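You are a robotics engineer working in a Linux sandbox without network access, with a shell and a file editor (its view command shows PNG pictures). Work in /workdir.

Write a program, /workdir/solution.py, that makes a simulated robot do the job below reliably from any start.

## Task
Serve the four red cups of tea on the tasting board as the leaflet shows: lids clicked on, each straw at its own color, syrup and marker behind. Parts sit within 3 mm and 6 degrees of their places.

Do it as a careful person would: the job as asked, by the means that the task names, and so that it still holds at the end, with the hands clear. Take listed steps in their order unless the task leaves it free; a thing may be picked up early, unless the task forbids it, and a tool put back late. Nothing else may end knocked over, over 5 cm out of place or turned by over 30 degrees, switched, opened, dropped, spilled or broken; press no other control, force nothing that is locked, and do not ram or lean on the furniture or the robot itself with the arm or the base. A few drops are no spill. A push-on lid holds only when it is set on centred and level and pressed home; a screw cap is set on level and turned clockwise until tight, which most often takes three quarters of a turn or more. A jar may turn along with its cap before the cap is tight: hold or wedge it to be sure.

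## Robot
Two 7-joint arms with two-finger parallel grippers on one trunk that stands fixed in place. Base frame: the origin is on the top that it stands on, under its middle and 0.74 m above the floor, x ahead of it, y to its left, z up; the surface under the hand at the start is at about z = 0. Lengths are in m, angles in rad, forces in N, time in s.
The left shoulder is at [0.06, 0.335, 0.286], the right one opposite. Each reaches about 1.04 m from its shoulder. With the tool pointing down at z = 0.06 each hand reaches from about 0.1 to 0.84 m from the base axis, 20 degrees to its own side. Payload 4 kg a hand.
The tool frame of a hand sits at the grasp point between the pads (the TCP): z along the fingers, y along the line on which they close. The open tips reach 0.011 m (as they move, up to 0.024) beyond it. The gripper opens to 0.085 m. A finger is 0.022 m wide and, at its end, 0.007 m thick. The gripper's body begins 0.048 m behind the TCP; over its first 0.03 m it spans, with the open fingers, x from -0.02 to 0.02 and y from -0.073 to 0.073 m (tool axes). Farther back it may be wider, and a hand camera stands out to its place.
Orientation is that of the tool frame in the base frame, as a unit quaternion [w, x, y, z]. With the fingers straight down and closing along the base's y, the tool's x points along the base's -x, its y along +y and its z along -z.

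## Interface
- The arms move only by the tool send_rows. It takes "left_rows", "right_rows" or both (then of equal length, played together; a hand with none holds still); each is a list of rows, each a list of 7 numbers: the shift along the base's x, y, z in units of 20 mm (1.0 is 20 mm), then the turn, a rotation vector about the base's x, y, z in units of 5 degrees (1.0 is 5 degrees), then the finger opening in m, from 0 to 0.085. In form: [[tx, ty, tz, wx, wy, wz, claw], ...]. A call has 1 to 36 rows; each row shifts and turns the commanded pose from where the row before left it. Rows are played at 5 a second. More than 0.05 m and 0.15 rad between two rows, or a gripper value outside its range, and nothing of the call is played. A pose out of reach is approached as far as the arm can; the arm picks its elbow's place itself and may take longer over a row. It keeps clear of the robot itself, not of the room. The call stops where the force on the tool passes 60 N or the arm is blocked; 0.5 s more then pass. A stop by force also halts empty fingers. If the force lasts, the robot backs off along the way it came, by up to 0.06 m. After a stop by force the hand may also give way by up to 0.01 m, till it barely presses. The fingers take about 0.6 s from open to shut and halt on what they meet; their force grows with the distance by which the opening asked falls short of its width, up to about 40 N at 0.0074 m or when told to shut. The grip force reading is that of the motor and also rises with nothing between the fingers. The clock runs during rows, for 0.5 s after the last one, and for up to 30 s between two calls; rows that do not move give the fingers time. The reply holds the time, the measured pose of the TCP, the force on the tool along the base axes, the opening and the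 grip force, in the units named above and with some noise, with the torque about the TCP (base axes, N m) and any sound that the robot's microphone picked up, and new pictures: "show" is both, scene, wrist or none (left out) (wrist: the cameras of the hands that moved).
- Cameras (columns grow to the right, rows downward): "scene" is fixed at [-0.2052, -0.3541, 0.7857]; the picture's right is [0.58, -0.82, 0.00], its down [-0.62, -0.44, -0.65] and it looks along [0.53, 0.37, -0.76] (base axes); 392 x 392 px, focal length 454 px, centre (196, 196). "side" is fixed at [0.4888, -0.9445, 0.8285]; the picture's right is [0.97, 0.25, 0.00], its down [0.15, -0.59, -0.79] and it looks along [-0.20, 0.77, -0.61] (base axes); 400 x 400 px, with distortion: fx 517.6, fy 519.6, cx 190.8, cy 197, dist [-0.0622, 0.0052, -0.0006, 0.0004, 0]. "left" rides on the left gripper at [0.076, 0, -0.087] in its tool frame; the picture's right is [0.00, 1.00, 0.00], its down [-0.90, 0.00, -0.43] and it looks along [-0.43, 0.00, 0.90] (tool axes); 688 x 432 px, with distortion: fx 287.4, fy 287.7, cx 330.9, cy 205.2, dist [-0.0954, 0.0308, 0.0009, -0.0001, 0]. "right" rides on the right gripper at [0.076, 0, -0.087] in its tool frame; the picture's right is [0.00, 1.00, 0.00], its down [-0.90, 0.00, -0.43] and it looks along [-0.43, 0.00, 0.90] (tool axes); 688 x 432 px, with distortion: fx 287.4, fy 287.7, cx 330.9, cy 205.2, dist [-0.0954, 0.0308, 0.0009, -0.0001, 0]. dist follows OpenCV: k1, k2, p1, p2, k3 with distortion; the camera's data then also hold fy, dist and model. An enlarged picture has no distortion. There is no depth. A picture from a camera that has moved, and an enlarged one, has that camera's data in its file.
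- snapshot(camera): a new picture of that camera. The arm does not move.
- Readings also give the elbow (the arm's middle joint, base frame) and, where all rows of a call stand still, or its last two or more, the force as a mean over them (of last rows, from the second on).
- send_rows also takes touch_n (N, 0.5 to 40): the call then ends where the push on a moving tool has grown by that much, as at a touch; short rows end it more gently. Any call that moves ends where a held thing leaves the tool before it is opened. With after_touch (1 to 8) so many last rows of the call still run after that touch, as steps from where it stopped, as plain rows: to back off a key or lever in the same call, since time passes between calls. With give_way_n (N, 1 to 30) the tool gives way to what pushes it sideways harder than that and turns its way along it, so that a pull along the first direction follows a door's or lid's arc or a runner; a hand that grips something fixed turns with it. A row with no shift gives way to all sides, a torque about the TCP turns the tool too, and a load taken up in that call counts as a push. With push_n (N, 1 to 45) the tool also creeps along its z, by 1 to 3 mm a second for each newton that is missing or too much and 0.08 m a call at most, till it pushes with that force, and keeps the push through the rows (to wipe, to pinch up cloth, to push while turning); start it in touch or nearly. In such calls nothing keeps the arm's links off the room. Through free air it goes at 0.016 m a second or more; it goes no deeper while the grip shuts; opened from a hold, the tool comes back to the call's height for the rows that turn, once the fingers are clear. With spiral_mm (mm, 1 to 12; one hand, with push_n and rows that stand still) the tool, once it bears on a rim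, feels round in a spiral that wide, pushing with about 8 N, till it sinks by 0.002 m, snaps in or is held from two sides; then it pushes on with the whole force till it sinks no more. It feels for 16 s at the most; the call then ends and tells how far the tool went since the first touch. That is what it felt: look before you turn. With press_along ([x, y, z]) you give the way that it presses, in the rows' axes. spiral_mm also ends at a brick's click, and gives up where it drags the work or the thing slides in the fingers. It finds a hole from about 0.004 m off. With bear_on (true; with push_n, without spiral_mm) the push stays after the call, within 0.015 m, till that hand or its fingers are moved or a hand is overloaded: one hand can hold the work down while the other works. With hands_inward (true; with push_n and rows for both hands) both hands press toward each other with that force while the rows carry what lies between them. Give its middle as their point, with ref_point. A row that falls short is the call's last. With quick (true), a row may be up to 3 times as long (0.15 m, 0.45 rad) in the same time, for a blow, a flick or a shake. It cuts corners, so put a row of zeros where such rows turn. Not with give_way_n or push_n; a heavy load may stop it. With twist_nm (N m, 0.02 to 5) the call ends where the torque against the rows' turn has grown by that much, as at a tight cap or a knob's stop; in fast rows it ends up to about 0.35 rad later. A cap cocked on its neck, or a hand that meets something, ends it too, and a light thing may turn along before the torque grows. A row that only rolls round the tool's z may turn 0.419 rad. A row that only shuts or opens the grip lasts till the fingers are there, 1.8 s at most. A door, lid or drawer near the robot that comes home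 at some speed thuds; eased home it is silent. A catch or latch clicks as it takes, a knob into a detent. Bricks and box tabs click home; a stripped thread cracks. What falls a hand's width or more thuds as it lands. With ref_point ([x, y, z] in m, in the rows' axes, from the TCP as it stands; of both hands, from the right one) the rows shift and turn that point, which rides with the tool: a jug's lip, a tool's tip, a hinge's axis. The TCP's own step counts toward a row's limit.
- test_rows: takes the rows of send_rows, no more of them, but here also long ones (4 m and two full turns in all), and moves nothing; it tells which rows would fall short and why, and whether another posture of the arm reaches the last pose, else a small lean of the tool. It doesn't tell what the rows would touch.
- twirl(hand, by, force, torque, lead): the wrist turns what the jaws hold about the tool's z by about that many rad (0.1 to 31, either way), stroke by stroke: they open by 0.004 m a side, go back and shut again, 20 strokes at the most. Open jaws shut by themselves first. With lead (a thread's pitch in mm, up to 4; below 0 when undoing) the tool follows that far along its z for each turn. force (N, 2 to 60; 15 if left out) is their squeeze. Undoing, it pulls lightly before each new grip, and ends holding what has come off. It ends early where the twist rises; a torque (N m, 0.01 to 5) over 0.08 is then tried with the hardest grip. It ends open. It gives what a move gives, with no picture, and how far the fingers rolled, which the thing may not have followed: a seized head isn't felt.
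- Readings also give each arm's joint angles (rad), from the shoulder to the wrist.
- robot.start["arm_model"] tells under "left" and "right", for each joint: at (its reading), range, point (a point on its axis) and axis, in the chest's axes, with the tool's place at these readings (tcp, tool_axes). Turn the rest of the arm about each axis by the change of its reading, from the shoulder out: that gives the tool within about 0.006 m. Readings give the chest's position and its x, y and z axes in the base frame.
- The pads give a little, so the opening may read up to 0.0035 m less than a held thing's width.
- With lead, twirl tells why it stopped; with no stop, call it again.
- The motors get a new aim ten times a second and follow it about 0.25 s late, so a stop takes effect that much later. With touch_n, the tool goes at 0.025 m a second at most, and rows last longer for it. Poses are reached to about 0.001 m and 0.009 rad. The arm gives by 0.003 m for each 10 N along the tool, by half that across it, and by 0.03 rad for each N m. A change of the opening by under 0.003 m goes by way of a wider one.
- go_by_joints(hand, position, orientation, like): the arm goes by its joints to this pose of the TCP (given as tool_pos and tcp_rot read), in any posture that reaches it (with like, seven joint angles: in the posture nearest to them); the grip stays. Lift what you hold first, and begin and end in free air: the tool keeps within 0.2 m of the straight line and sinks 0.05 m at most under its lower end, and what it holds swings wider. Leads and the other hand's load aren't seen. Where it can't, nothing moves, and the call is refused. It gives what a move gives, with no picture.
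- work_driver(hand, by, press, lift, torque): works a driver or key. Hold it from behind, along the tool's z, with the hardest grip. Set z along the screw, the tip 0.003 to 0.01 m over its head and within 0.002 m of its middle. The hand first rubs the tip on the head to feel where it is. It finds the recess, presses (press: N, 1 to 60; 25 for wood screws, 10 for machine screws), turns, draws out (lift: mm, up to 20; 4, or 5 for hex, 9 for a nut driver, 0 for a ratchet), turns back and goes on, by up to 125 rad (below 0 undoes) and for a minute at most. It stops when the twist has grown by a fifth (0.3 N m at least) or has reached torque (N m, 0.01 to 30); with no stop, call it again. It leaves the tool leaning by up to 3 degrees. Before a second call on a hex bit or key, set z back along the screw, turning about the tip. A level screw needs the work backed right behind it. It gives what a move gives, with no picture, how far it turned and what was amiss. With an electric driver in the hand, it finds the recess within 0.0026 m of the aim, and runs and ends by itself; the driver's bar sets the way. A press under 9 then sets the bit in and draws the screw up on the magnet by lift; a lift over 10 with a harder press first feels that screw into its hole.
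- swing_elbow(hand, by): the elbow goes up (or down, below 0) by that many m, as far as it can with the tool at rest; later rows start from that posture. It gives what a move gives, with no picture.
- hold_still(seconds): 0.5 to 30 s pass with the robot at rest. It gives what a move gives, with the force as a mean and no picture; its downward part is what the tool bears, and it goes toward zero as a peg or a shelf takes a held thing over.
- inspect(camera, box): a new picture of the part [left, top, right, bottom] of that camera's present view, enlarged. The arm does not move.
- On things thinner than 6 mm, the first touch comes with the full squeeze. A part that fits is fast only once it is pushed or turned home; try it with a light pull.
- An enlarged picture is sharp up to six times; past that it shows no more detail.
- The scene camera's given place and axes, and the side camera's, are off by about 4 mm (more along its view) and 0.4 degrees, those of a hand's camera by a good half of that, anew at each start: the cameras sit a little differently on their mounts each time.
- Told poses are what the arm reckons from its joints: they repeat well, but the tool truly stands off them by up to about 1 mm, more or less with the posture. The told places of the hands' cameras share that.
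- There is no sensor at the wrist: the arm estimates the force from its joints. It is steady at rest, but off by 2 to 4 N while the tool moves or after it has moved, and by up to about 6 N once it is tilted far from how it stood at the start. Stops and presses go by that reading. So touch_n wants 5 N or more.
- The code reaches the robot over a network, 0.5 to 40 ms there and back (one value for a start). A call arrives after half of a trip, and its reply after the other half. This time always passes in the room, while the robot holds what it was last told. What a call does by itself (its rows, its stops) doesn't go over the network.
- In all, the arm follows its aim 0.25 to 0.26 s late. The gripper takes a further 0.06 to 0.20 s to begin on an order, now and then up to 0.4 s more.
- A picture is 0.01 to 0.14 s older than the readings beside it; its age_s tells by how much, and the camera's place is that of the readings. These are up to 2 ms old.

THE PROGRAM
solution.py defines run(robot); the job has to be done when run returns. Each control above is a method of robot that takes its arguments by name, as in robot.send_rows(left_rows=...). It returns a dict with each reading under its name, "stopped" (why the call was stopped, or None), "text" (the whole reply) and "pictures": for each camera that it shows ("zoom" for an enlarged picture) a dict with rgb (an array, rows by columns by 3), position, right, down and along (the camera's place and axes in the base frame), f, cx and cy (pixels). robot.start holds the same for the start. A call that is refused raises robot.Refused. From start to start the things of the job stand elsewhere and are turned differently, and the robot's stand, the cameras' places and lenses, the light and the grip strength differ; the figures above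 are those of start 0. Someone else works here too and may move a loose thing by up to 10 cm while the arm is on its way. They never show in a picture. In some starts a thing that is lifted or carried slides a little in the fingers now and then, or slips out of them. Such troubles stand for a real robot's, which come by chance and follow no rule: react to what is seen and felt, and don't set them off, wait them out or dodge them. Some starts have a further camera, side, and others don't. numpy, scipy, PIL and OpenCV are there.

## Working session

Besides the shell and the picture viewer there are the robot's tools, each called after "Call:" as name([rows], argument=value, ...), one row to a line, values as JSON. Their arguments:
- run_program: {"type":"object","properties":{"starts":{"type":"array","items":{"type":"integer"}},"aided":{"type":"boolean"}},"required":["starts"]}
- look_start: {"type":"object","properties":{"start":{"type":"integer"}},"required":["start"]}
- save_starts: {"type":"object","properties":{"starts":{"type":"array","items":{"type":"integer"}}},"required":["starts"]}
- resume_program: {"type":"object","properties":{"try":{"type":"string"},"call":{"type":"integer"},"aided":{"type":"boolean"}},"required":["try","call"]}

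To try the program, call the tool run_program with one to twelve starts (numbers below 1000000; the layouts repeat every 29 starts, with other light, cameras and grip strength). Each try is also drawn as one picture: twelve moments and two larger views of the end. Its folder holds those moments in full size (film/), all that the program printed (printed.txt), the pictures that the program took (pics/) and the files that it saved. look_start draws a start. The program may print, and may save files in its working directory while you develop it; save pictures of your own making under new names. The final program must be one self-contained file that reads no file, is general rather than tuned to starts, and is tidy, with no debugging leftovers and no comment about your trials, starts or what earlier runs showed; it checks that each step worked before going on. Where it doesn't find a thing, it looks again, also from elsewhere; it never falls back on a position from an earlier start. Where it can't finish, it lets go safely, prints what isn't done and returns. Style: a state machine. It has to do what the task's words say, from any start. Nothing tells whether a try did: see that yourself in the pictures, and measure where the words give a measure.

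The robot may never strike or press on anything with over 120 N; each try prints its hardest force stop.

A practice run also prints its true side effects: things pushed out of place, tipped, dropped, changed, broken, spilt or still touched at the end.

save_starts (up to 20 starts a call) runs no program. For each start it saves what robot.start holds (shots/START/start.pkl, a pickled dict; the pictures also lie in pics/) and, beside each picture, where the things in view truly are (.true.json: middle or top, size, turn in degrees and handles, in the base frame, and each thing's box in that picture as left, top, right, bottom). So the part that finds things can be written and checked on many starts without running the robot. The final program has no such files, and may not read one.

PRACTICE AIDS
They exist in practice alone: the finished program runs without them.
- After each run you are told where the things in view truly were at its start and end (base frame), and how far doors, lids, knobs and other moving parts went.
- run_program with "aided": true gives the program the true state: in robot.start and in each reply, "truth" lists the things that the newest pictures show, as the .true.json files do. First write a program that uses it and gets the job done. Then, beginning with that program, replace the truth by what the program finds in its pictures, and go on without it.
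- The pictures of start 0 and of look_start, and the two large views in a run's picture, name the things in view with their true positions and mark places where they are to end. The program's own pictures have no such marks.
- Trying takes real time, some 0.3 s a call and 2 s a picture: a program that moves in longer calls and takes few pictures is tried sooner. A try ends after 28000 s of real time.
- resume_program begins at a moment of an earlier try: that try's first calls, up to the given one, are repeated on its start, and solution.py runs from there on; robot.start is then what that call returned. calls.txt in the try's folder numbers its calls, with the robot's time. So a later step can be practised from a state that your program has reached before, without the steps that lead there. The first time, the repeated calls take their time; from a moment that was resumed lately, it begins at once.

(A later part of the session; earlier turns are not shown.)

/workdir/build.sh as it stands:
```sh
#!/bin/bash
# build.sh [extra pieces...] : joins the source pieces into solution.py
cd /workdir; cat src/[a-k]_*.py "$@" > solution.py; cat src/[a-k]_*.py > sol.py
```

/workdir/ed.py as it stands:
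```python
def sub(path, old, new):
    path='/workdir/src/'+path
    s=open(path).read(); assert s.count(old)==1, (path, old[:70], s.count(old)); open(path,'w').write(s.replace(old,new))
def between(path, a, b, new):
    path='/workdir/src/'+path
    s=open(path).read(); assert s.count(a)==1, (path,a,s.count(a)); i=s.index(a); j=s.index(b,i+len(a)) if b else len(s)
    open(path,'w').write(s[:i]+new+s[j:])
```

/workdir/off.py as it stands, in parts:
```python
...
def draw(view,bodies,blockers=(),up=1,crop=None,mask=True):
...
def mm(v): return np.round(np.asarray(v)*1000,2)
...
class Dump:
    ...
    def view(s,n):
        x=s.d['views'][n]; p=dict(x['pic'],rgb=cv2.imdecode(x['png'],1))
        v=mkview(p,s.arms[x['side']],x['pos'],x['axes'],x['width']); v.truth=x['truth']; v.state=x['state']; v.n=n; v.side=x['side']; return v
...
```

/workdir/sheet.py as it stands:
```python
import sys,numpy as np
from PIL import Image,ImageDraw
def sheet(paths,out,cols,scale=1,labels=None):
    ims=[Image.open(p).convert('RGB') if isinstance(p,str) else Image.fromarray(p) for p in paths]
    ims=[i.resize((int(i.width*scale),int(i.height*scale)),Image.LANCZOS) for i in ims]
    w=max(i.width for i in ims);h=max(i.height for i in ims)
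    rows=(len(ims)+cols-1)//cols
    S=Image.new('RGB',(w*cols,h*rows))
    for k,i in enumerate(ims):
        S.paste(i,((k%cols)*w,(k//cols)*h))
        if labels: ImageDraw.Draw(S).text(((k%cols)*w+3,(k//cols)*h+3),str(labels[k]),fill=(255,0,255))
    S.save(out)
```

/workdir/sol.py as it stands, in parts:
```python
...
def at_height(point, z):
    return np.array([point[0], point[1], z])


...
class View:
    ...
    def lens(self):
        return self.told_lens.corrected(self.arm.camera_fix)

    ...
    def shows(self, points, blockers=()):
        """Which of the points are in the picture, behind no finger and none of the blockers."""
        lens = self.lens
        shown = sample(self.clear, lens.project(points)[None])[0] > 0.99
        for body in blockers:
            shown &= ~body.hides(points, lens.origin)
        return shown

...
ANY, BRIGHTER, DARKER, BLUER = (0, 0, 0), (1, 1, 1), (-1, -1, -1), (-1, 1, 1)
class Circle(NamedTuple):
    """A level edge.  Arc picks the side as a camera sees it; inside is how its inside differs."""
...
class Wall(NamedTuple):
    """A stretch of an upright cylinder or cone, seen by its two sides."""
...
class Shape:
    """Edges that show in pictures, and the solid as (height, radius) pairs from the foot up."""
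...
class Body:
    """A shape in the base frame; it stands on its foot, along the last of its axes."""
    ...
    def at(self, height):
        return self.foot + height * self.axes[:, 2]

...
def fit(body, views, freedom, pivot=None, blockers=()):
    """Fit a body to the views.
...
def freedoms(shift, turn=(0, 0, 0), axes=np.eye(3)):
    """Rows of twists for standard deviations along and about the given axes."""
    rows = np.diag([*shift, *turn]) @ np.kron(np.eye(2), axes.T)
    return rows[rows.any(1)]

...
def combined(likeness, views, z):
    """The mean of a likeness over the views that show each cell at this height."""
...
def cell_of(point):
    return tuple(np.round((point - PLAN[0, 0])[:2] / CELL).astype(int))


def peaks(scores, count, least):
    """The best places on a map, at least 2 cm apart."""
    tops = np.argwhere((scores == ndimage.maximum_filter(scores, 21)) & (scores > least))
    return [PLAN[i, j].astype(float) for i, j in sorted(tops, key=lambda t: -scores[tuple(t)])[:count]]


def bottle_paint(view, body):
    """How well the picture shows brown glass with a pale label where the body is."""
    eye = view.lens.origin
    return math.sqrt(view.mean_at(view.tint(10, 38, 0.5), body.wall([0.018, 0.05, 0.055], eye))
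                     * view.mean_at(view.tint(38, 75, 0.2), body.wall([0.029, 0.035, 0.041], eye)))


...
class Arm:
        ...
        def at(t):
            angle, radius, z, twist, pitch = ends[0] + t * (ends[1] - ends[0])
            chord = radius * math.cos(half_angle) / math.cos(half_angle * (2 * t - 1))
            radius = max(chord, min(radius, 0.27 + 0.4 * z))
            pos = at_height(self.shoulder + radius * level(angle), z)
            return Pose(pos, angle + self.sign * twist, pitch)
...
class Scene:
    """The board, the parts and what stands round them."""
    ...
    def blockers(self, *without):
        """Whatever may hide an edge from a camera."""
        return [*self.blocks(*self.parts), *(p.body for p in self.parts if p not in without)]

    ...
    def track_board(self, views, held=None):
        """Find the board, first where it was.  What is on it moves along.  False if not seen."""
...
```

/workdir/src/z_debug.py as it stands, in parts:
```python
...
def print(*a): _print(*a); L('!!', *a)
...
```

```bash
cd /workdir && cat src/g_scene.py src/h_planner.py
```

```text
# ---------------------------------------------------------------------------------------------
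# What is known about the table
# ---------------------------------------------------------------------------------------------

@dataclass(frozen=True, eq=False)
class Kind:
    """How a kind of part is found, gripped and seated.  Heights are those of its foot."""
    name: str
    shape: Shape
    likeness: Callable
    rest: float       # where it waits
    tips: float       # the fingertips above its foot when it is gripped
    opening: float    # the finger opening that goes round it
    width: float      # the opening that is read when it is held
    squeeze: float    # the opening that is asked for to hold it
    entry: float      # above the foot of its target as the two meet
    home: float       # above the foot of its target when it is seated

    def hold(self, pitch):
        """The part in tool coordinates, gripped upright by a hand with this pitch."""
        axes = Pose(np.zeros(3), 0.0, pitch).axes.T
        off_centre = min(PAD_HALF_WIDTH * math.sin(pitch), 0.005)
        height = self.tips + (PAD_HALF_WIDTH - off_centre) * math.sin(pitch)
        return Body(self.shape, (-off_centre, 0, tip_reach(self.width)) - height * axes[:, 2], axes)


CUPS = Kind("cup", CUP, cup_likeness, CUP_IN_RACK, 0.032, 0.062, 0.047, 0.044, 0.0, -0.0125)
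LIDS = Kind("lid", LID, lid_likeness, 0.0, 0.002, 0.066, 0.054, 0.047, 0.047, 0.042)
STRAWS = Kind("straw", STRAW, straw_likeness, STICK_IN_HOLDER, 0.0705, 0.018, 0.006, 0.001,
              0.013, -0.038)
SYRUP = Kind("syrup bottle", BOTTLE, bottle_likeness, 0.0, 0.04, 0.042, 0.028, 0.021, 0.0, -0.018)
MARKERS = Kind("marker", MARKER, marker_likeness, STICK_IN_HOLDER, 0.08, 0.035, 0.0216, 0.015,
               0.0, -0.022)
LEAFLET_ORDER = (CUPS, LIDS, STRAWS, SYRUP, MARKERS)


@dataclass(eq=False)
class Part:
    """A loose part.  It fits the seats with the same label."""
    kind: Kind
    body: Body
    label: object = None
    setbacks: int = 0

    @property
    def block(self):
        return Block(self.body.at(self.kind.shape.height / 2), self.body.surface()[:, 2].max(),
                     self.kind.shape.radius + self.kind.shape.height / 2 * math.sin(self.body.lean))


@dataclass(eq=False)
class Seat:
    """A place for a part: in a hole of the board, or on the part in the seat below."""
    name: str
    kind: Kind
    label: object = None
    hole: Body = None
    below: "Seat" = None
    part: Part = None


class Clutter:
    """Other people's things: places that look coloured from every side."""

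    def __init__(self, views, known):
        cells = PLAN[::3, ::3].astype(float)
        filled = np.ones(cells.shape[:2], bool)
        for block in known:
            filled &= block.distance(cells.reshape(-1, 3)).reshape(filled.shape) > 0.015
        points = [np.array([[0.0, 0.0, -1.0]])]
        for z in np.arange(0.012, 0.16, 0.015):
            seen = plain = 0
            for view in views:
                pixels = view.lens.project(cells + z * UP)
                shown = sample(view.clear, pixels) > 0.99
                seen, plain = seen + shown, plain + shown * (sample(view.hsv[..., 1], pixels) < 0.27)
            filled &= (seen > 1) & (plain < 0.2 * seen)
            points.append(cells[ndimage.binary_opening(filled)] + z * UP)
        self.tree = spatial.cKDTree(np.concatenate(points))

    def distance(self, points):
        return self.tree.query(points, distance_upper_bound=0.05)[0] - 0.005

    def could_touch(self, point, reach):
        return self.tree.query(point)[0] < reach + 0.1


@dataclass
class Leaflets:
    """The room that the leaflets may take up; they lean back from a line along the rack."""
    front: np.ndarray
    back: np.ndarray

    def behind(self, body):
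        """They can't be where this body stands."""
        depth = (body.foot - self.front) @ self.back + body.shape.radius + 0.004
        return replace(self, front=self.front + max(depth, 0) * self.back)

    def distance(self, points):
        ahead = (self.front - points) @ self.back + 0.7 * points[:, 2]
        return np.maximum(np.maximum(0.82 * ahead, points[:, 2] - 0.27), 0)

    def could_touch(self, point, reach):
        return self.distance(point[None])[0] < reach


def row_block(bodies, top, half_size):
    """The stand of a row of parts."""
    feet = np.array([body.foot for body in bodies])
    along = np.linalg.svd(feet - feet.mean(0))[2][0]
    return Block(feet.mean(0), top, 0.0, half_size, math.remainder(bearing(along) + math.pi / 2, math.pi))


class Scene:
    """The board, the parts and what stands round them."""

    def __init__(self):
        self.board = self.leaflets = self.clutter = None
        self.stands, self.parts, self.seats = [], [], []

    def blocks(self, *without):
        blocks = [*self.stands, *(part.block for part in self.parts if part not in without)]
        if self.board is not None:
            blocks.append(Block(self.board.carry(np.array([0.025, 0.0, 0.0])), BOARD_TOP, 0.0,
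                                (0.07, 0.155), bearing(self.board.axes[:, 0])))
        return blocks

    def obstacles(self, *without):
        if self.clutter is None:
            return [Block(np.zeros(3), 0.14, 2.0)]
        leaflets = self.leaflets
        for part in without:
            leaflets = leaflets.behind(part.body)
        return [*self.blocks(*without), self.clutter, leaflets]

    def blockers(self, *without):
        """Whatever may hide an edge from a camera."""
        return [*self.blocks(*self.parts), *(p.body for p in self.parts if p not in without)]

    def target(self, seat):
        """What the seat's part goes onto or into."""
        if seat.below:
            return seat.below.part.body
        return seat.hole.carried(self.board.foot, self.board.axes)

    def free_parts(self, kind):
        seated = [seat.part for seat in self.seats]
        return [part for part in self.parts if part.kind is kind and part not in seated]

    def riders(self, board):
        """Where the seated parts would be with the board at this place."""
        return {seat.part: seat.part.body.relative_to(self.board.foot, self.board.axes)
                .carried(board.foot, board.axes) for seat in self.seats if seat.part}

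    def fit_board(self, guess, views, held):
        return fit(guess, views, freedoms((0.002, 0.002, 0.0007), (0, 0, 0.012)),
                   blockers=[*self.riders(guess).values(), *([held] if held else [])])

    def track_board(self, views, held=None):
        """Find the board, first where it was.  What is on it moves along.  False if not seen."""
        for guess in itertools.chain([self.board] if self.board else [], self.board_guesses(views)):
            seen = self.fit_board(guess, views, held)
            if seen.support > 0.5:
                board = replace(seen.body, foot=at_height(seen.body.foot, BOARD_TOP))
                for part, body in self.riders(board).items():
                    part.body = body
                self.board = board
                return True
        return False

    @staticmethod
    def board_guesses(views):
        """The likeliest places for a row of four rings."""
        scores = combined(ring_likeness, views, BOARD_TOP)[..., 0]
        spots, rings = np.c_[RING_SPOTS, np.zeros(4)], peaks(scores, 10, 0.1)
        guesses = [Body(BOARD, at_height(ring - axes @ spot, BOARD_TOP), axes)
                   for axes in turned(np.outer(np.arange(-0.9, 0.9, 0.02), UP))
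                   for ring in rings for spot in spots]
        yield from sorted(guesses, key=lambda guess: -np.sqrt(ndimage.map_coordinates(
            scores, ((guess.carry(spots) - PLAN[0, 0]) / CELL)[:, :2].T, order=1).clip(0)).sum())[:2]

    def calibrate(self, arm, views):
        """Find how the camera sits on the hand from views of the board."""
        edges = []
        for view in views:
            seen = fit(self.board, [view], freedoms((0.003, 0.003, 0.002), (0.004, 0.004, 0.01)))
            if seen.support > 0.7:
                edges.append(Edges(seen.body, view))
                edges[-1].snap(0.0006)
        if len(edges) < 2:
            return False
        scales = np.r_[0.0015, 0.0015, 0.002, [0.004] * 3, 0.005, 0.005, 0.0004, 0.001, 0.001, 0.02,
                       [0.00025] * 3 * len(edges)]

        def misses(parameters):
            fix, twist, slack = np.split(parameters * scales, [6, 12])
            return np.concatenate([
                e.misses(self.board.moved(twist + np.r_[shift, 0, 0, 0], self.board.foot),
                         e.view.told_lens.corrected(fix))
                for e, shift in zip(edges, slack.reshape(-1, 3))])

        parameters = solve(misses, np.zeros(len(scales)))
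        arm.camera_fix = (parameters * scales)[:6]
        return np.abs(parameters[12:]).max() < 5

    def sight(self, kind, body, views, leeway, without=()):
        """Fit a part near where it is thought to be, in the nearest three of the views."""
        middle = body.at(kind.shape.height / 2)
        views = sorted((view for view in views if view.shows(middle[None]).all() or len(views) < 4),
                       key=lambda view: np.linalg.norm(view.lens.origin - middle))[:3]
        stand = [Block(body.foot, body.foot[2] + 0.021, 0.02)] if kind.rest == STICK_IN_HOLDER else []
        seen = fit(body, views, freedoms((leeway, leeway, 0.0007)),
                   blockers=self.blockers(*without) + stand)
        if kind is SYRUP and views:
            paint = max(bottle_paint(view, seen.body) for view in views)
            return Fit(seen.body, seen.support * ramp(paint, 0.1, 0.5))
        return seen

    def candidates(self, kind, views, count, near=None):
        """Parts of a kind that stand as they do when they wait, the clearest first."""
        scores = combined(kind.likeness, views, kind.rest + 0.7 * kind.shape.height)
        if near is not None:
            scores[np.linalg.norm(PLAN - at_height(near, 0.0), axis=2) > 0.26] = 0
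        found = []
        for channel, label in enumerate(HUES if kind is STRAWS else [None]):
            layer, fits = scores[..., channel], []
            for spot in peaks(layer, count + 4, max(0.1, 0.4 * layer.max())):
                seen = self.sight(kind, Body(kind.shape, at_height(spot, kind.rest)), views, 0.002,
                                  self.free_parts(kind))
                if seen.support > 0.33:
                    fits.append((seen.support + layer[cell_of(spot)], Part(kind, seen.body, label)))
            found += [part for _, part in sorted(fits, key=lambda pair: -pair[0])[:count]]
        return found

    def take_stock(self, views):
        """Find all parts and their surroundings.  Returns the kinds of which some are missing."""
        self.parts = []
        found = {kind: self.candidates(kind, views, count)
                 for kind, count in ((CUPS, 4), (LIDS, 4), (SYRUP, 1), (MARKERS, 1))}
        found[STRAWS] = [part for marker in found[MARKERS]
                         for part in self.candidates(STRAWS, views, 1, marker.body.foot)]
        missing = [kind for kind in LEAFLET_ORDER
                   if len(found[kind]) < (1 if kind in (SYRUP, MARKERS) else 4)]
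        self.parts = [part for kind in LEAFLET_ORDER for part in found[kind]]
        if CUPS in missing or STRAWS in missing:
            return missing
        for index, cup in enumerate(sorted(found[CUPS], key=lambda part: -part.body.foot[1])):
            cup.label = index
        rack = row_block([part.body for part in found[CUPS]], 0.038, (0.044, 0.16))
        holder = row_block([part.body for part in found[STRAWS] + found[MARKERS]], 0.028, (0.023, 0.09))
        self.stands = [rack, holder]
        self.leaflets = Leaflets(rack.centre + 0.045 * level(rack.yaw), level(rack.yaw))
        self.clutter = Clutter(views, self.blocks())
        self.lay_out_seats(views)
        return missing

    def lay_out_seats(self, views):
        def hole(shape, spot):
            return Body(shape, np.array([*spot, 0.0]))

        self.seats = [Seat("the syrup bottle", SYRUP, hole=hole(BIG_HOLE, BIG_HOLE_SPOT)),
                      Seat("the marker", MARKERS, hole=hole(SMALL_HOLE, SMALL_HOLE_SPOT))]
        for index, spot in enumerate(RING_SPOTS):
            paint = np.array([(*spot, 0.0) + 0.024 * level(angle) for angle in np.arange(0, 6.2, 0.3)])
            colour = colour_of(views, self.board.carry(paint))
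            cup = Seat(f"the cup at {colour}", CUPS, index, hole=hole(RING, spot))
            lid = Seat(f"the lid at {colour}", LIDS, below=cup)
            self.seats += [cup, lid, Seat(f"the {colour} straw", STRAWS, colour, below=lid)]


# ---------------------------------------------------------------------------------------------
# Choosing hands, poses and routes
# ---------------------------------------------------------------------------------------------

PITCHES = (0.0, 0.15, 0.3, 0.42, 0.52)
YAWS = np.arange(24) * math.tau / 24
LOOK_AHEAD = 0.055


def pose_holding(hold, foot, yaw):
    """The pose in which a held part stands upright with its foot at this point."""
    pose = Pose(np.zeros(3), yaw, math.atan2(hold.axes[0, 2], -hold.axes[2, 2]))
    return pose.moved(foot - pose.carry(hold.foot))


def clearance(points, obstacles):
    middle = points.mean(0)
    reach = np.linalg.norm(points - middle, axis=1).max() + 0.03
    return min([0.03] + [obstacle.distance(points).min() for obstacle in obstacles
                         if obstacle.could_touch(middle, reach)])


def crowding(gap):
    """The cost of passing something by this gap."""
    return math.inf if gap < 0.0015 else (max(0.02 - gap, 0) / 0.008) ** 2


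class Plan(NamedTuple):
    cost: float
    arm: Arm
    part: Part
    seat: Seat
    hold: Body
    yaw: float


class Planner:
    """Keeps the hands off the things on the table, the mast and each other."""

    def __init__(self, scene, arms):
        self.scene, self.arms = scene, arms

    def other(self, arm):
        return self.arms[1 - self.arms.index(arm)]

    def robot_gap(self, arm, pose, hand, other_pose):
        """The gap of a hand and its forearm to the mast, both arms' stands and the other arm."""
        other = self.other(arm)
        elbow, wrist, _ = arm.posture(pose)
        other_elbow, other_wrist, _ = other.posture(other_pose)
        links = np.concatenate([np.linspace(elbow, wrist, 7), np.linspace(wrist, hand.mean(0), 4)])
        rods = [MAST, *POST, (other.shoulder, other_elbow, 0.07), (other_elbow, other_wrist, 0.07),
                (other_wrist, other_pose.pos, 0.1),
                *((at_height(a.shoulder, 0.0), a.shoulder, 0.053) for a in self.arms)]
        return min(min(distance_to_rod(hand, *rod).min(),
                       distance_to_rod(links, *rod).min() - LINK_RADIUS) for rod in rods)

    def site_cost(self, arm, hold, foot, yaw, opening, obstacles, ahead):
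        """The cost of having a part in hand at this place, and of looking at it from above."""
        pose = pose_holding(hold, foot, yaw)
        above = pose.moved(0.09 * UP + ahead * level(yaw))
        cost = arm.posture(pose)[2] + 0.5 * arm.posture(above)[2]
        if cost < math.inf:
            hand = pose.carry(hand_points(opening))
            cost += crowding(clearance(hand, obstacles))
        if cost < math.inf:
            cost += max(crowding(self.robot_gap(arm, p, p.carry(hand_points(opening)[::3]),
                                                self.other(arm).rest) - 0.003) for p in (pose, above))
        return cost

    def pick_yaws(self, arm, part, hold):
        """Costs and yaws for taking a part, the best first."""
        obstacles, ranked = self.scene.obstacles(part), []
        others = [p.body for p in self.scene.parts
                  if p is not part and apart(p.body.foot, part.body.foot) < 0.1]
        axis = np.linspace(part.body.at(0.03), part.body.at(part.kind.shape.height), 6)
        for yaw in YAWS:
            cost = self.site_cost(arm, hold, part.body.foot, yaw, part.kind.opening, obstacles, 0.0)
            eye = pose_holding(hold, part.body.foot, yaw).carry(CAMERA_AT)
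            ranked.append((cost + sum(2 * body.hides(axis, eye).mean() for body in others), yaw))
        return sorted(ranked)

    def place_yaws(self, arm, seat, hold, part):
        """Costs and yaws for seating a held part, the best first."""
        stack = [part, *(s.part for s in (seat.below, seat.below and seat.below.below) if s)]
        obstacles = self.scene.obstacles(*stack)
        foot = self.scene.target(seat).foot + seat.kind.home * UP
        return sorted((self.site_cost(arm, hold, foot, yaw, seat.kind.opening, obstacles, LOOK_AHEAD),
                       yaw) for yaw in YAWS)

    def next_plan(self, seats, parts, active):
        """The cheapest move out of the cheapest way to fill the seats."""
        options = {}
        for arm, pitch in itertools.product(self.arms, PITCHES):
            hold = seats[0].kind.hold(pitch)
            picks = [self.pick_yaws(arm, part, hold)[0] for part in parts]
            places = [self.place_yaws(arm, seat, hold, parts[0])[0] for seat in seats]
            for (part, pick), (seat, place) in itertools.product(zip(parts, picks), zip(seats, places)):
                if part.label == seat.label:
                    cost = (pick[0] + place[0] + 2.5 * pitch + 0.4 * (arm is not active)
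                            + apart(part.body.foot, self.scene.target(seat).foot))
                    if (part, seat) not in options or cost < options[part, seat].cost:
                        options[part, seat] = Plan(cost, arm, part, seat, hold, pick[1])
        ways = [[options[pair] for pair in zip(some_parts, some_seats) if pair in options]
                for some_parts in itertools.permutations(parts, min(len(parts), len(seats)))
                for some_seats in itertools.combinations(seats, len(some_parts))]
        way = min(ways, key=lambda plans: sum(min(plan.cost, 100) - 200 for plan in plans))
        plan = min(way, key=lambda plan: plan.cost + 3 * plan.part.setbacks, default=None)
        return plan if plan and plan.cost < math.inf else None

    def raised_clear(self, pose, points, obstacles, gap):
        """The pose, raised till these points of the tool have the gap to everything."""
        while clearance(pose.carry(points), obstacles) < gap and pose.pos[2] < 0.4:
            pose = pose.moved(0.005 * UP)
        return pose

    def route(self, arm, goal, points, obstacles):
        """Legs that go up, across and down, no higher than the points of the tool need."""
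        start, other_pose = arm.pose, self.other(arm).pose
        for z in np.arange(min(start.pos[2], goal.pos[2]), 0.47, 0.025):
            ends = start.lifted_to(min(z + 0.1, max(z, goal.pos[2]))), goal.lifted_to(z)
            sweep = arm.sweep(*ends)
            poses = arm.steps(sweep, 0.8)[1:-1]
            in_reach = [arm.posture(pose)[2] < math.inf for pose in poses]
            if in_reach == sorted(in_reach) and all(
                    clearance(pose.carry(points), obstacles) > 0.017
                    and self.robot_gap(arm, pose, pose.carry(points[::3]), other_pose) > 0.003
                    for pose in poses):
                legs = [arm.line(start, ends[0]), sweep, arm.line(ends[1], goal)]
                if arm.would_pass(legs):
                    return legs
        return None

    def vantages(self, arm, point, height, yaw):
        """Poses from which the camera sees the point from about this height and yaw, best first."""
        ranked = []
        offsets = [np.zeros(3)] + [distance * level(angle) for distance in (0.06, 0.13, 0.21, 0.3)
                                   for angle in YAWS[::3]]
        for swing, pitch in itertools.product((0, 0.3, -0.3, 0.6, -0.6, 1.0, -1.0), (0.0, 0.15, 0.3)):
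            turn = Pose(np.zeros(3), yaw + swing, pitch)
            sight = turn.axes @ (-0.3, 0.0, 0.954)
            for offset in offsets:
                eye = at_height(point + offset, height)
                pose = turn.moved(eye - turn.carry(CAMERA_AT))
                cost = (abs(swing) + 0.5 * pitch + 3 * np.linalg.norm(offset)
                        + 8 * np.sum((unit(point - eye) - sight) ** 2))
                ranked.append((cost + 3 * arm.posture(pose)[2], pose))
        other_pose, hand = self.other(arm).pose, hand_points(FULLY_OPEN)[::3]
        return (pose for cost, pose in sorted(ranked, key=lambda pair: pair[0])
                if cost < math.inf and self.robot_gap(arm, pose, pose.carry(hand), other_pose) > 0.03)
```

```bash
cd /workdir && cat src/k_job.py src/z_debug.py off.py dv.py
```

```text
# ---------------------------------------------------------------------------------------------
# The state machine
# ---------------------------------------------------------------------------------------------

class State(enum.Enum):
    SURVEY = enum.auto()
    CHOOSE = enum.auto()
    APPROACH = enum.auto()
    SEARCH = enum.auto()
    GRASP = enum.auto()
    CARRY = enum.auto()
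    AIM = enum.auto()
    INSERT = enum.auto()
    RELEASE = enum.auto()
    RECOVER = enum.auto()
    REVIEW = enum.auto()
    FINISH = enum.auto()
    DONE = enum.auto()


class Job:
    """Each state is a method of the same name that returns the next state."""

    def __init__(self, robot):
        self.robot = robot
        self.arms = [Arm(robot, "right"), Arm(robot, "left")]
        self.arm = None
        self.scene = Scene()
        self.planner = Planner(self.scene, self.arms)
        self.plan = self.hold = self.place_yaw = None
        self.setbacks = self.misses = 0

    def run(self):
        state = State.SURVEY
        for step in itertools.count():
            if state is State.DONE:
                return
            if step > 190:
                state = State.FINISH
            try:
                state = getattr(self, state.name.lower())()
            except (Setback, self.robot.Refused) as setback:
                print(f"{state.name.lower()}: {setback}")
                self.setbacks += 1
                if state is State.FINISH:
                    return
                state = State.RECOVER if self.setbacks < 5 else State.FINISH

    # ----- moving and looking -----

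    @property
    def held(self):
        """The held part in the base frame."""
        return self.hold and self.hold.carried(self.arm.pos, self.arm.axes)

    def tool_points(self):
        points = hand_points(self.arm.opening if self.hold is None else self.plan.part.kind.width)
        return points if self.hold is None else np.concatenate([points, self.hold.surface()])

    def obstacles(self):
        return self.scene.obstacles(*([self.plan.part] if self.hold else []))

    def follow_route(self, goals):
        """Go to the first of the goals that a route leads to, and return it."""
        for goal in goals:
            legs = self.planner.route(self.arm, goal, self.tool_points(), self.obstacles())
            if legs:
                self.arm.go(legs, 0.6 if self.hold else 1.0)
                return goal
        return None

    def travel(self, goals):
        """The same, with a second try from a better posture."""
        goals = list(itertools.islice(goals, 6))
        reached = self.follow_route(goals)
        if not reached:
            if self.hold:
                self.arm.read(self.robot.swing_elbow(hand=self.arm.side, by=0.3))
            else:
                self.park(self.arm)
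            reached = self.follow_route(goals)
        if not reached:
            raise Setback(f"the {self.arm.side} arm has no way there")
        return reached

    def park(self, arm):
        """Take an empty hand to its side."""
        self.arm = arm
        there = np.linalg.norm(arm.pos - arm.rest.pos) < 0.02 or self.follow_route([arm.rest])
        if not there or abs(arm.joints[2]) > 0.6:
            arm.unwind()

    def use(self, arm):
        """Work with this arm from now on; the other one waits at its side."""
        self.park(self.planner.other(arm))
        self.arm = arm
        if arm.wound_up:
            self.park(arm)

    def view_from(self, point, height, yaw):
        if not self.hold:
            self.arm.opening = FULLY_OPEN
        self.travel(self.planner.vantages(self.arm, point, height, yaw))
        return self.arm.look()

    def arm_for(self, point):
        return min(self.arms, key=lambda arm: abs(apart(point, arm.shoulder) - 0.4)
                   + 0.12 * (arm is not self.arm))

    def find_board(self):
        """Look for the board from above till it shows; returns the views."""
        views = []
        spots = [np.array([0.28, y, 0.0]) for y in (-0.15, 0.1, -0.4)]
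        for spot in ([self.scene.board.foot] if self.scene.board else []) + spots:
            views.append(self.view_from(spot, 0.45, 0.0))
            if self.scene.track_board(views[-1:], self.held):
                return views
        raise Setback("the board is nowhere to be seen")

    # ----- states -----

    def survey(self):
        """Calibrate both cameras on the board and find every part."""
        views = []
        for arm in self.arms:
            self.use(arm)
            if self.scene.board is None:
                views += self.find_board()
            rings, side = self.scene.board.foot, np.array([0.0, arm.sign, 0.0])
            views.append(self.view_from(rings + 0.2 * side + (0.08, 0, 0), 0.44, 0.0))
            close = [self.view_from(rings + shift * side + (ahead, 0, 0), 0.31, arm.sign * yaw)
                     for ahead, shift, yaw in ((0.06, 0.05, 0.0), (0.0, 0.02, 1.57), (-0.03, 0.07, 3.0))]
            if not (self.scene.calibrate(arm, close) and self.scene.track_board(close)):
                self.scene.board = None
                raise Setback("the views of the board don't agree")
            views += close
        more = [(rings + (ahead, aside, 0), yaw) for yaw in (0.0, 1.57)
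                for ahead, aside in ((0.17, -0.2), (-0.05, -0.3), (-0.05, 0.25), (0.17, 0.1))]
        while missing := self.scene.take_stock(views):
            if not more:
                print("not found:", ", ".join(kind.name for kind in missing))
                break
            spot, yaw = more.pop(0)
            self.use(self.arm_for(spot))
            views.append(self.view_from(spot, 0.33, self.arm.sign * yaw))
        return State.CHOOSE

    def choose(self):
        """Take up the first step of the leaflet that is not done."""
        for kind in LEAFLET_ORDER:
            seats = [seat for seat in self.scene.seats if seat.kind is kind and not seat.part
                     and (not seat.below or seat.below.part)]
            parts = [part for part in self.scene.free_parts(kind) if part.setbacks < 8]
            self.plan = seats and parts and self.planner.next_plan(seats, parts, self.arm)
            if self.plan:
                self.use(self.plan.arm)
                return State.APPROACH
        return State.REVIEW

    def grasp_pose(self):
        return pose_holding(self.plan.hold, self.plan.part.body.foot, self.plan.yaw)

    def see_part(self, views, leeway):
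        """Refit the planned part.  False if it isn't there."""
        part = self.plan.part
        seen = self.scene.sight(part.kind, part.body, views, leeway, [part])
        if seen.support > 0.35:
            part.body = seen.body
        return seen.support > 0.35

    def approach(self):
        """Hover over the part and look at it."""
        part, arm = self.plan.part, self.arm
        arm.opening = part.kind.opening
        hovers = {}
        for cost, yaw in self.planner.pick_yaws(arm, part, self.plan.hold)[:6]:
            pose = pose_holding(self.plan.hold, part.body.foot, yaw)
            if cost < math.inf:
                pose = pose.moved((part.kind.shape.height - part.kind.tips + 0.025) * UP)
                hovers[self.planner.raised_clear(pose, self.tool_points(), self.obstacles(), 0.02)] = yaw
        self.plan = self.plan._replace(yaw=hovers[self.travel(hovers)])
        self.views = [arm.look(part.body, 0.016)]
        return State.GRASP if self.see_part(self.views, 0.004) else State.SEARCH

    def search(self):
        """Look for a part that isn't where it was, from more and more sides."""
        part, views = self.plan.part, []
        others = [p for p in self.scene.parts if p is not part and p.kind is part.kind]
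        self.rise()
        for turn in (0.0, 1.5, 3.0):
            views.append(self.view_from(part.body.foot, 0.3, self.plan.yaw + self.arm.sign * turn))
            self.scene.track_board(views[-1:])
            found = [new for new in self.scene.candidates(part.kind, views, 4, part.body.foot)
                     if (new.label == part.label or part.kind is CUPS)
                     and all(apart(new.body.foot, p.body.foot) > 0.02 for p in others)]
            if found:
                part.body = min(found, key=lambda new: apart(new.body.foot, part.body.foot)).body
                part.setbacks += 1
                return State.CHOOSE
        part.setbacks += 4
        raise Setback(f"a {part.kind.name} is lost")

    def grasp(self):
        """Go down round the part, look once more, grip it and lift it."""
        part, kind, arm = self.plan.part, self.plan.part.kind, self.arm
        goal = self.grasp_pose()
        arm.settle(goal.lifted_to(arm.pos[2]), tolerance=0.0008)
        if arm.lower(arm.pos[2] - goal.pos[2] - 0.001):
            raise Setback(f"the fingers met something on their way round the {kind.name}")
        self.views.append(arm.look(part.body))
        if not (self.see_part(self.views[-1:], 0.001) and self.see_part(self.views, 0.001)):
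            return State.SEARCH
        arm.settle(self.grasp_pose(), tolerance=0.0006)
        arm.grip(kind.squeeze)
        if abs(arm.width - kind.width) > 0.003:
            raise Setback(f"the fingers closed to {arm.width} m on the {kind.name}")
        hold = part.body.relative_to(arm.pos, arm.axes)
        self.hold = Body(PINCHED_CUP if kind is CUPS else kind.shape,
                         hold.foot - (0, hold.at(kind.tips)[1], 0), hold.axes)
        self.misses = 0
        arm.shift(0.035 * UP, 0.008)
        return State.CARRY

    def check_grip(self):
        kind = self.plan.part.kind
        if self.arm.width < (kind.width + kind.squeeze) / 2:
            raise Setback(f"the {kind.name} has left the fingers")

    def carry(self):
        """Bring the part to where the camera sees both it and its place."""
        seat, stands = self.plan.seat, {}
        foot = self.scene.target(seat).foot + (seat.kind.entry + 0.025) * UP
        for cost, yaw in self.planner.place_yaws(self.arm, seat, self.hold, self.plan.part)[:6]:
            if cost < math.inf:
                pose = pose_holding(self.hold, foot, yaw)
                for _ in range(4):
                    pose = self.planner.raised_clear(pose, self.tool_points(), self.obstacles(), 0.02)
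                    pose = pose.moved(LOOK_AHEAD / 4 * level(yaw))
                stands[self.planner.raised_clear(pose, self.tool_points(), self.obstacles(), 0.02)] = yaw
        self.place_yaw = stands[self.travel(stands)]
        self.check_grip()
        return State.AIM

    def see_held(self):
        """Measure how the part sits in the fingers."""
        arm, held = self.arm, self.held
        view = arm.look(held, 0.012)
        pivot = held.at(self.plan.part.kind.tips + 0.008)
        kept, slid = (fit(held, [view], freedoms(shift, turn, arm.axes), pivot) for shift, turn in (
            ((0.0004, 0.0004, 0.0004), (0.004, 0.004, 0)), ((0.002, 0.0004, 0.004), (0.004, 0.08, 0))))
        seen = slid if slid.support > kept.support + 0.04 else kept
        if seen.support < 0.3:
            raise Setback(f"the {self.plan.part.kind.name} can't be made out in the fingers")
        self.hold = seen.body.relative_to(arm.pos, arm.axes)

    def aim(self):
        """Measure the part in the fingers and its place, with one camera from one pose."""
        seat, scene, arm = self.plan.seat, self.scene, self.arm
        self.see_held()
        if abs(pose_holding(self.hold, arm.pos, 0.0).pitch - arm.pose.pitch) > 0.1:
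            return State.CARRY
        target = scene.target(seat)
        stack = [seat.below.part] if seat.below else []
        seen = fit(target, [arm.look(target)], freedoms((0.002, 0.002, 0.0007)),
                   blockers=[*scene.blockers(self.plan.part, *stack), self.held])
        if seen.support < 0.35:
            self.find_board()
            raise Setback(f"the place for {seat.name} was not where it had been")
        self.goal = seen.body.foot
        return State.INSERT

    def insert(self):
        """Line the part up, lower it till it touches, and press a lid home."""
        seat, kind, arm = self.plan.seat, self.plan.seat.kind, self.arm
        over = pose_holding(self.hold, self.goal + (kind.entry + 0.006) * UP, self.place_yaw)
        arm.go([arm.line(arm.pose, over.lifted_to(arm.pos[2]))], 0.5)
        if arm.lower(arm.pos[2] - over.pos[2]):
            raise Setback(f"{seat.name} met something on its way down")
        arm.settle(over, self.hold.foot)
        arm.lower(self.held.foot[2] - self.goal[2] - kind.home + 0.005, 0.003)
        self.check_grip()
        short = self.held.foot[2] - self.goal[2] - kind.home
        if short > 0.003 + (kind.entry - kind.home) / 4:
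            raise Setback(f"{seat.name} stopped {short:.4f} m short")
        if kind is LIDS and not self.press_home():
            raise Setback(f"{seat.name} did not click")
        return State.RELEASE

    def press_home(self):
        """Press a little harder each time till the lid is heard to click."""
        for _ in range(12):
            clicked = "snap" in self.arm.report
            if self.arm.force[2] > (12 if clicked else 26):
                return clicked
            self.arm.send(self.arm.straight(-0.001 * UP, 0.001))
            if clicked:
                return True
        return False

    def rise(self):
        """Go straight up till the hand, and what it holds, is clear of everything."""
        pose = self.arm.pose
        clear = self.planner.raised_clear(pose, self.tool_points(), self.obstacles(), 0.02)
        self.arm.shift(max(clear.pos[2] - pose.pos[2], 0.02) * UP)

    def release(self):
        """Let go, draw back and see how the part sits."""
        seat, part, arm = self.plan.seat, self.plan.part, self.arm
        part.body = Body(part.kind.shape, self.goal + part.kind.home * UP)
        arm.shift(max(arm.force[2] - 3, 0) / 3300 * UP)
        arm.grip(part.kind.opening)
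        self.hold, seat.part = None, part
        self.rise()
        seen = fit(part.body, [arm.look(part.body)], freedoms((0.0015, 0.0015, 0.001), (0.03, 0.03, 0)),
                   blockers=self.scene.blockers(part))
        if seen.support > 0.35:
            part.body = seen.body
        return State.CHOOSE

    def recover(self):
        """Get clear after a setback, then try again with or without the part in hand."""
        if not self.scene.seats:
            return State.SURVEY
        if not self.plan:
            return State.CHOOSE
        part, kind = self.plan.part, self.plan.part.kind
        if self.hold and self.arm.width > (kind.width + kind.squeeze) / 2:
            self.misses += 1
            self.rise()
            return State.CARRY if self.misses < 4 else State.FINISH
        if self.hold:
            part.body = Body(kind.shape, at_height(self.held.foot, kind.rest))
        self.hold = None
        self.arm.grip(kind.opening)
        return State.SEARCH

    def review(self):
        return State.FINISH

    def finish(self):
        """Take the hands away and say what is not done."""
        for seat in self.scene.seats:
            if not seat.part:
                print(f"not done: {seat.name}")
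        self.rise()
        self.park(self.arm)
        return State.DONE


def run(robot):
    Job(robot).run()


# ---- debug ----
import pickle, time, traceback
_log = open('log.txt', 'w'); _G = {'truth': {}, 'n': 0, 'clock': 0, 'job': None, 'views': [], 'state': ''}
def L(*a): _print(f"{_G['clock']:6.1f}", *a, file=_log, flush=True)
def _mm(v): return np.round(np.asarray(v, float) * 1000, 1).tolist()
_print = print
def print(*a): _print(*a); L('!!', *a)
class _Robot:
    def __init__(s, r): s.r = r; s.start = r.start; s.Refused = r.Refused; s.note(r.start)
    def note(s, rep):
        _G['clock'] = rep.get('clock', _G['clock'])
        if rep.get('truth'): _G['truth'] = rep['truth']
    def __getattr__(s, name):
        def call(**k):
            _G['n'] += 1
            if _G['n'] > 1000: raise RuntimeError('call cap')
            rep = getattr(s.r, name)(**k); s.note(rep)
            if name == 'test_rows':
                if 'fall short' in rep['text'] and _G.get('lt') != _G['clock']: _G['lt'] = _G['clock']; L('   test:', rep['text'][:200].replace('\n', ' | '))
                return rep
            extra = [l for l in rep['text'].split('\n') if not l.startswith(('clock', 'left', 'right', 'chest'))]
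            a = _G['job'].arm if _G['job'] else None
            if name == 'send_rows' and a is not None:
                sd = a.side; rows = k[sd + '_rows']
                L(f"   #{_G['n']} {sd[0]} {len(rows)}r", _mm(rep[sd + '_tool_pos']), 'F', rep[sd + '_contact_force'], 'w', rep[sd + '_width'], rep[sd + '_grip_force'], 'el', round(rep[sd + '_elbow'][2], 2), np.round(rep[sd + '_joint angles'], 2).tolist() if len(rows) > 9 else '', {x: k[x] for x in k if 'rows' not in x} or '', ' | '.join(extra).replace('the force on the tool changed by as much as was asked', 'TOUCH').replace("; the commanded pose now lies on the row's line as far along as the tool got", '')[:200])
            elif name in ('swing_elbow', 'go_by_joints'):
                sd = k['hand']; L(f"   #{_G['n']} {name}", k.get('by', ''), _mm(rep[sd + '_tool_pos']), 'el', rep[sd + '_elbow'], np.round(rep[sd + '_joint angles'], 2).tolist(), ' | '.join(extra)[:200])
            return rep
        return call
def _near(body):
    name = {CUP: 'sample cup', PINCHED_CUP: 'sample cup', LID: 'cup lid', STRAW: 'straw', BOTTLE: 'bottle', MARKER: 'marker', BOARD: 'board'}.get(body.shape)
    c = body.at(body.shape.height / 2)
    ts = [t for t in _G['truth'] or [] if name and name in t['name']]
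    if not ts: return ''
    t = min(ts, key=lambda t: np.linalg.norm(t['centre'] - c))
    return f"true {_mm(t['centre'])} tilt {t['tilt']} err {_mm(c - t['centre'])}"
_names = {CUP: 'cup', PINCHED_CUP: 'pcup', LID: 'lid', STRAW: 'straw', BOTTLE: 'bottle', MARKER: 'marker', BOARD: 'board', RING: 'ring', BIG_HOLE: 'big', SMALL_HOLE: 'small'}
_fit = fit
def fit(body, views, freedom, pivot=None, blockers=()):
    r = _fit(body, views, freedom, pivot, blockers)
    if _G['state'] not in ('survey',):
        L('   fit', _names[body.shape], [v.n for v in views], round(float(r.support), 2), _mm(r.body.foot), 'd', _mm(r.body.foot - body.foot), 'lean', np.round(np.degrees(r.body.axes[:2, 2]), 1).tolist(), _near(r.body))
        _G['fits'].append((_G['state'], _names[body.shape], [v.n for v in views], r.body.foot, r.body.axes, r.support, body.foot, body.axes))
    return r
_G['fits'] = []
_vinit = View.__init__
def _vi(self, picture, arm):
    _vinit(self, picture, arm); self.n = len(_G['views'])
    p = {k: v for k, v in picture.items() if k != 'rgb'}
    _G['views'].append(dict(pic=p, png=cv2.imencode('.png', picture['rgb'])[1], side=arm.side, pos=arm.pos, axes=arm.axes, width=arm.width, truth=_G['truth'], state=_G['state'], call=_G['n']))
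View.__init__ = _vi
def _wrap(name):
    f = getattr(Job, name)
    def g(self):
        _G['state'] = name; p = self.plan; _G[name] = _G.get(name, 0) + 1
        L(name.upper(), *([p.seat.name, p.arm.side, 'cost', round(p.cost, 1), 'yaw', round(p.yaw, 2), 'pitch', round(pose_holding(p.hold, UP, 0).pitch, 2), _mm(p.part.body.foot)] if name == 'approach' else []))
        r = f(self)
        if name == 'survey':
            for a in self.arms: L('   fix', a.side, _mm(a.camera_fix), a.colour_gains.round(2))
            for q in self.scene.parts: L('   part', q.kind.name, q.label, _mm(q.body.foot))
        return r
    setattr(Job, name, g)
for _s in State:
    if _s is not State.DONE: _wrap(_s.name.lower())
def run(robot):
    robot = _Robot(robot); job = _G['job'] = Job(robot); t = time.process_time()
    try: job.run()
    except Exception: L(traceback.format_exc()); _print(traceback.format_exc()[-600:])
    _print(_verdict(robot, job))
    _print('calls', _G['n'], 'views', len(_G['views']), 'clock', _G['clock'], 'cpu', round(time.process_time() - t), 'setbacks', job.setbacks)
    pickle.dump(dict(views=_G['views'], fits=_G['fits'], fix={a.side: a.camera_fix for a in job.arms}, gains={a.side: a.colour_gains for a in job.arms}), open('dump.pkl', 'wb'))

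def _verdict(robot, job):
    return 'searches %d' % _G.get('search', 0)
import pickle, numpy as np, cv2, types
import sol
from sol import *
from sheet import sheet
def fake(fix=None,gains=None):
    return types.SimpleNamespace(camera_fix=np.zeros(6) if fix is None else fix, colour_gains=np.ones(3) if gains is None else gains)
def mkview(pic,arm,pos,axes,width):
    arm.pos,arm.axes,arm.width=np.array(pos),axes,width
    return View(pic,arm)
def old(run,name,arm,side='left'):
    d=pickle.load(open(f'runs/{run}/{name}.pkl','rb')); r=d[2]; w,x,y,z=r[side+'_tcp_rot']
    return mkview(d[0],arm,r[side+'_tool_pos'],Rotation.from_quat([x,y,z,w]).as_matrix(),r[side+'_width']),d[1]
def draw(view,bodies,blockers=(),up=1,crop=None,mask=True):
    im=view.rgb.copy()
    if mask: im[...,1]=np.where(view.clear>0,im[...,1],im[...,1]*0.7+50)
    im=cv2.resize(im.astype(np.uint8),None,fx=up,fy=up,interpolation=cv2.INTER_CUBIC)
    allp=[]
    for b in bodies:
        e=Edges(b,view,blockers)
        for p in e.pixels: cv2.circle(im,tuple(np.round(((p+0.5)*up-0.5)*16).astype(int).tolist()),14,(255,0,255),-1,cv2.LINE_AA,4)
        allp.append(view.lens.project(b.at(b.shape.height/2)))
    if crop:
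        c=(np.mean(allp,0)*up).astype(int); im=cv2.getRectSubPix(im,(crop,crop),(float(c[0]),float(c[1])))
    return im
def mm(v): return np.round(np.asarray(v)*1000,2)
SH={'cup':CUP,'pcup':PINCHED_CUP,'lid':LID,'straw':STRAW,'bottle':BOTTLE,'marker':MARKER,'board':BOARD,'ring':RING,'big':BIG_HOLE,'small':SMALL_HOLE}
class Dump:
    def __init__(s,run):
        s.d=pickle.load(open(f'runs/{run}/dump.pkl','rb')); s.arms={k:fake(s.d['fix'][k],s.d['gains'][k]) for k in s.d['fix']}
        s.fits=s.d['fits']
    def view(s,n):
        x=s.d['views'][n]; p=dict(x['pic'],rgb=cv2.imdecode(x['png'],1))
        v=mkview(p,s.arms[x['side']],x['pos'],x['axes'],x['width']); v.truth=x['truth']; v.state=x['state']; v.n=n; v.side=x['side']; return v
    def bodies(s,n): return [Body(SH[f[1]],f[3],f[4]) for f in s.fits if n in f[2]]
# dv.py RUN cols scale view[:fitindex]... : pictures of a run with the fitted outlines
from off import *
import sys
D=Dump(sys.argv[1]); ims=[]
for a in sys.argv[4:]:
    n,*k=a.split(':'); v=D.view(int(n)); b=D.bodies(int(n))
    ims.append(draw(v,[] if k==['x'] else [b[int(k[0])]] if k else b[-1:],mask=False))
sheet(ims,'a.png',int(sys.argv[2]),float(sys.argv[3]),sys.argv[4:])
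```

```bash
cd /workdir && cat > /tmp/e1.py <<'EOF'
from ed import *
between('d_kinds.py','STRAW = Shape(', None, '''STRAW = Shape((Circle(0.00295, 0.0005, "near"), Circle(0.003, 0.0948, "far")),
              (Wall(0.00295, 0.001, 0.095),), ((0.0, 0.003), (0.095, 0.003)))
BOTTLE = Shape((Circle(0.014, 0.002, "near"), Circle(0.014, 0.0224, "near"),
                Circle(0.014, 0.0463, "near"), Circle(0.009, 0.0611, "near"),
                Circle(0.0089, 0.0753, "far", DARKER)),
               (Wall(0.014, 0.002, 0.053), Wall(0.0089, 0.063, 0.075)),
               ((0.0, 0.014), (0.053, 0.014), (0.0615, 0.009), (0.076, 0.009)))
MARKER = Shape((Circle(0.004, 0.002, "near"), Circle(0.0109, 0.079, "near"),
                Circle(0.0107, 0.0981, "far")),
               (Wall(0.004, 0.003, 0.075), Wall(0.0109, 0.079, 0.098)),
               ((0.0, 0.004), (0.075, 0.004), (0.079, 0.011), (0.1, 0.011)))

''')
EOF
python3 /tmp/e1.py 2>&1 || (cp /tmp/e1.py . && python3 e1.py); ./build.sh src/z_debug.py; cat > t6.py <<'EOF'
from off import *
D=Dump('020_start10')
vs=[D.view(i) for i in range(len(D.d['views'])) if D.d['views'][i]['state']=='survey']
print(len(vs))
sheet([v.rgb.astype(np.uint8) for v in vs[:9]],'a.png',3,0.6,[str(i) for i in range(9)])
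for t in vs[0].truth: print(t['name'], mm(t['centre']))
EOF
python3 t6.py
```

```text
17
tasting board [220. -58.  16.]
sample cup [385. 167.  49.]
reusable straw [ 395. -230.   55.]
sample cup [385.  93.  49.]
reusable straw [ 395. -158.   55.]
sample cup [385.  18.  49.]
reusable straw [ 395. -266.   55.]
sample cup [385. -57.  49.]
reusable straw [ 395. -194.   55.]
syrup bottle [ 337. -141.   38.]
order marker [ 395. -302.   57.]
cup lid [ 188. -266.    7.]
cup lid [183. 191.   7.]
cup lid [ 277. -299.    7.]
cup lid [268. 166.   7.]
thumb knob [235. 531. 123.]
```

View /workdir/a.png

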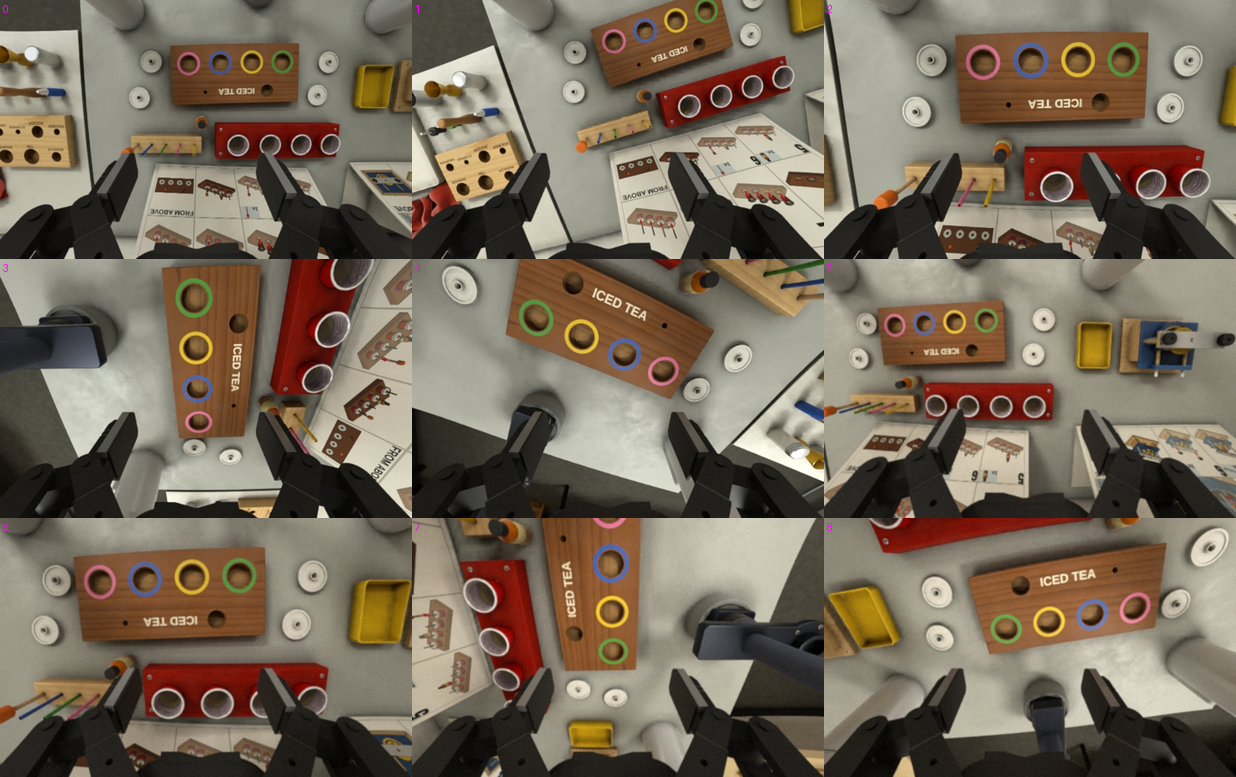

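```bash
cd /workdir && cat > t6.py <<'EOF'
from off import *
import sys
D=Dump(sys.argv[1])
vs=[D.view(i) for i in range(len(D.d['views'])) if D.d['views'][i]['state']=='survey'][:9]
tb=[t for t in vs[0].truth if t['name']=='syrup bottle'][0]['centre']
sc=combined(bottle_likeness,vs,0.053)[...,0]
print('true',mm(tb), sc[cell_of(tb)], sc.max())
S=Scene(); S.track_board(vs[2:5])
for p in peaks(sc,5,0.05):
    b=Body(BOTTLE,at_height(p,0))
    middle=b.at(0.038)
    views = sorted((view for view in vs if view.shows(middle[None]).all()), key=lambda view: np.linalg.norm(view.lens.origin - middle))[:3]
    f=fit(b,views,freedoms((0.002,0.002,0.0007)),blockers=S.blockers())
    print(mm(p), round(sc[cell_of(p)],2), [v.n for v in views], round(f.support,2), mm(f.body.foot), [round(bottle_paint(v,f.body),2) for v in views])
b=Body(BOTTLE,at_height(tb,0))
sheet([draw(v,[b],up=4,crop=240) for v in vs],'a.png',5,1,[str(v.n) for v in vs])
EOF
python3 t6.py 020_start10
```

```text
true [ 337. -141.   38.] 0.47170275 0.99991965
[ 414. -488.    0.] 1.0 [0] 0.13 [ 4.1417e+02 -4.9005e+02  1.9000e-01] [0.37]
[ 356. -534.    0.] 0.83 [1, 0] 0.27 [ 3.5818e+02 -5.2978e+02 -2.6000e-01] [0.39, 0.4]
[ 266. -622.    0.] 0.71 [1, 0] 0.01 [ 2.6234e+02 -6.2059e+02 -1.9000e-01] [0.43, 0.0]
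[ 488. -242.    0.] 0.69 [2, 1, 0] 0.12 [ 4.8728e+02 -2.3882e+02  9.0000e-02] [0.0, 0.0, 0.0]
[ 384. -662.    0.] 0.67 [1, 0] 0.11 [ 3.8470e+02 -6.6208e+02  1.3000e-01] [0.52, 0.5]
```

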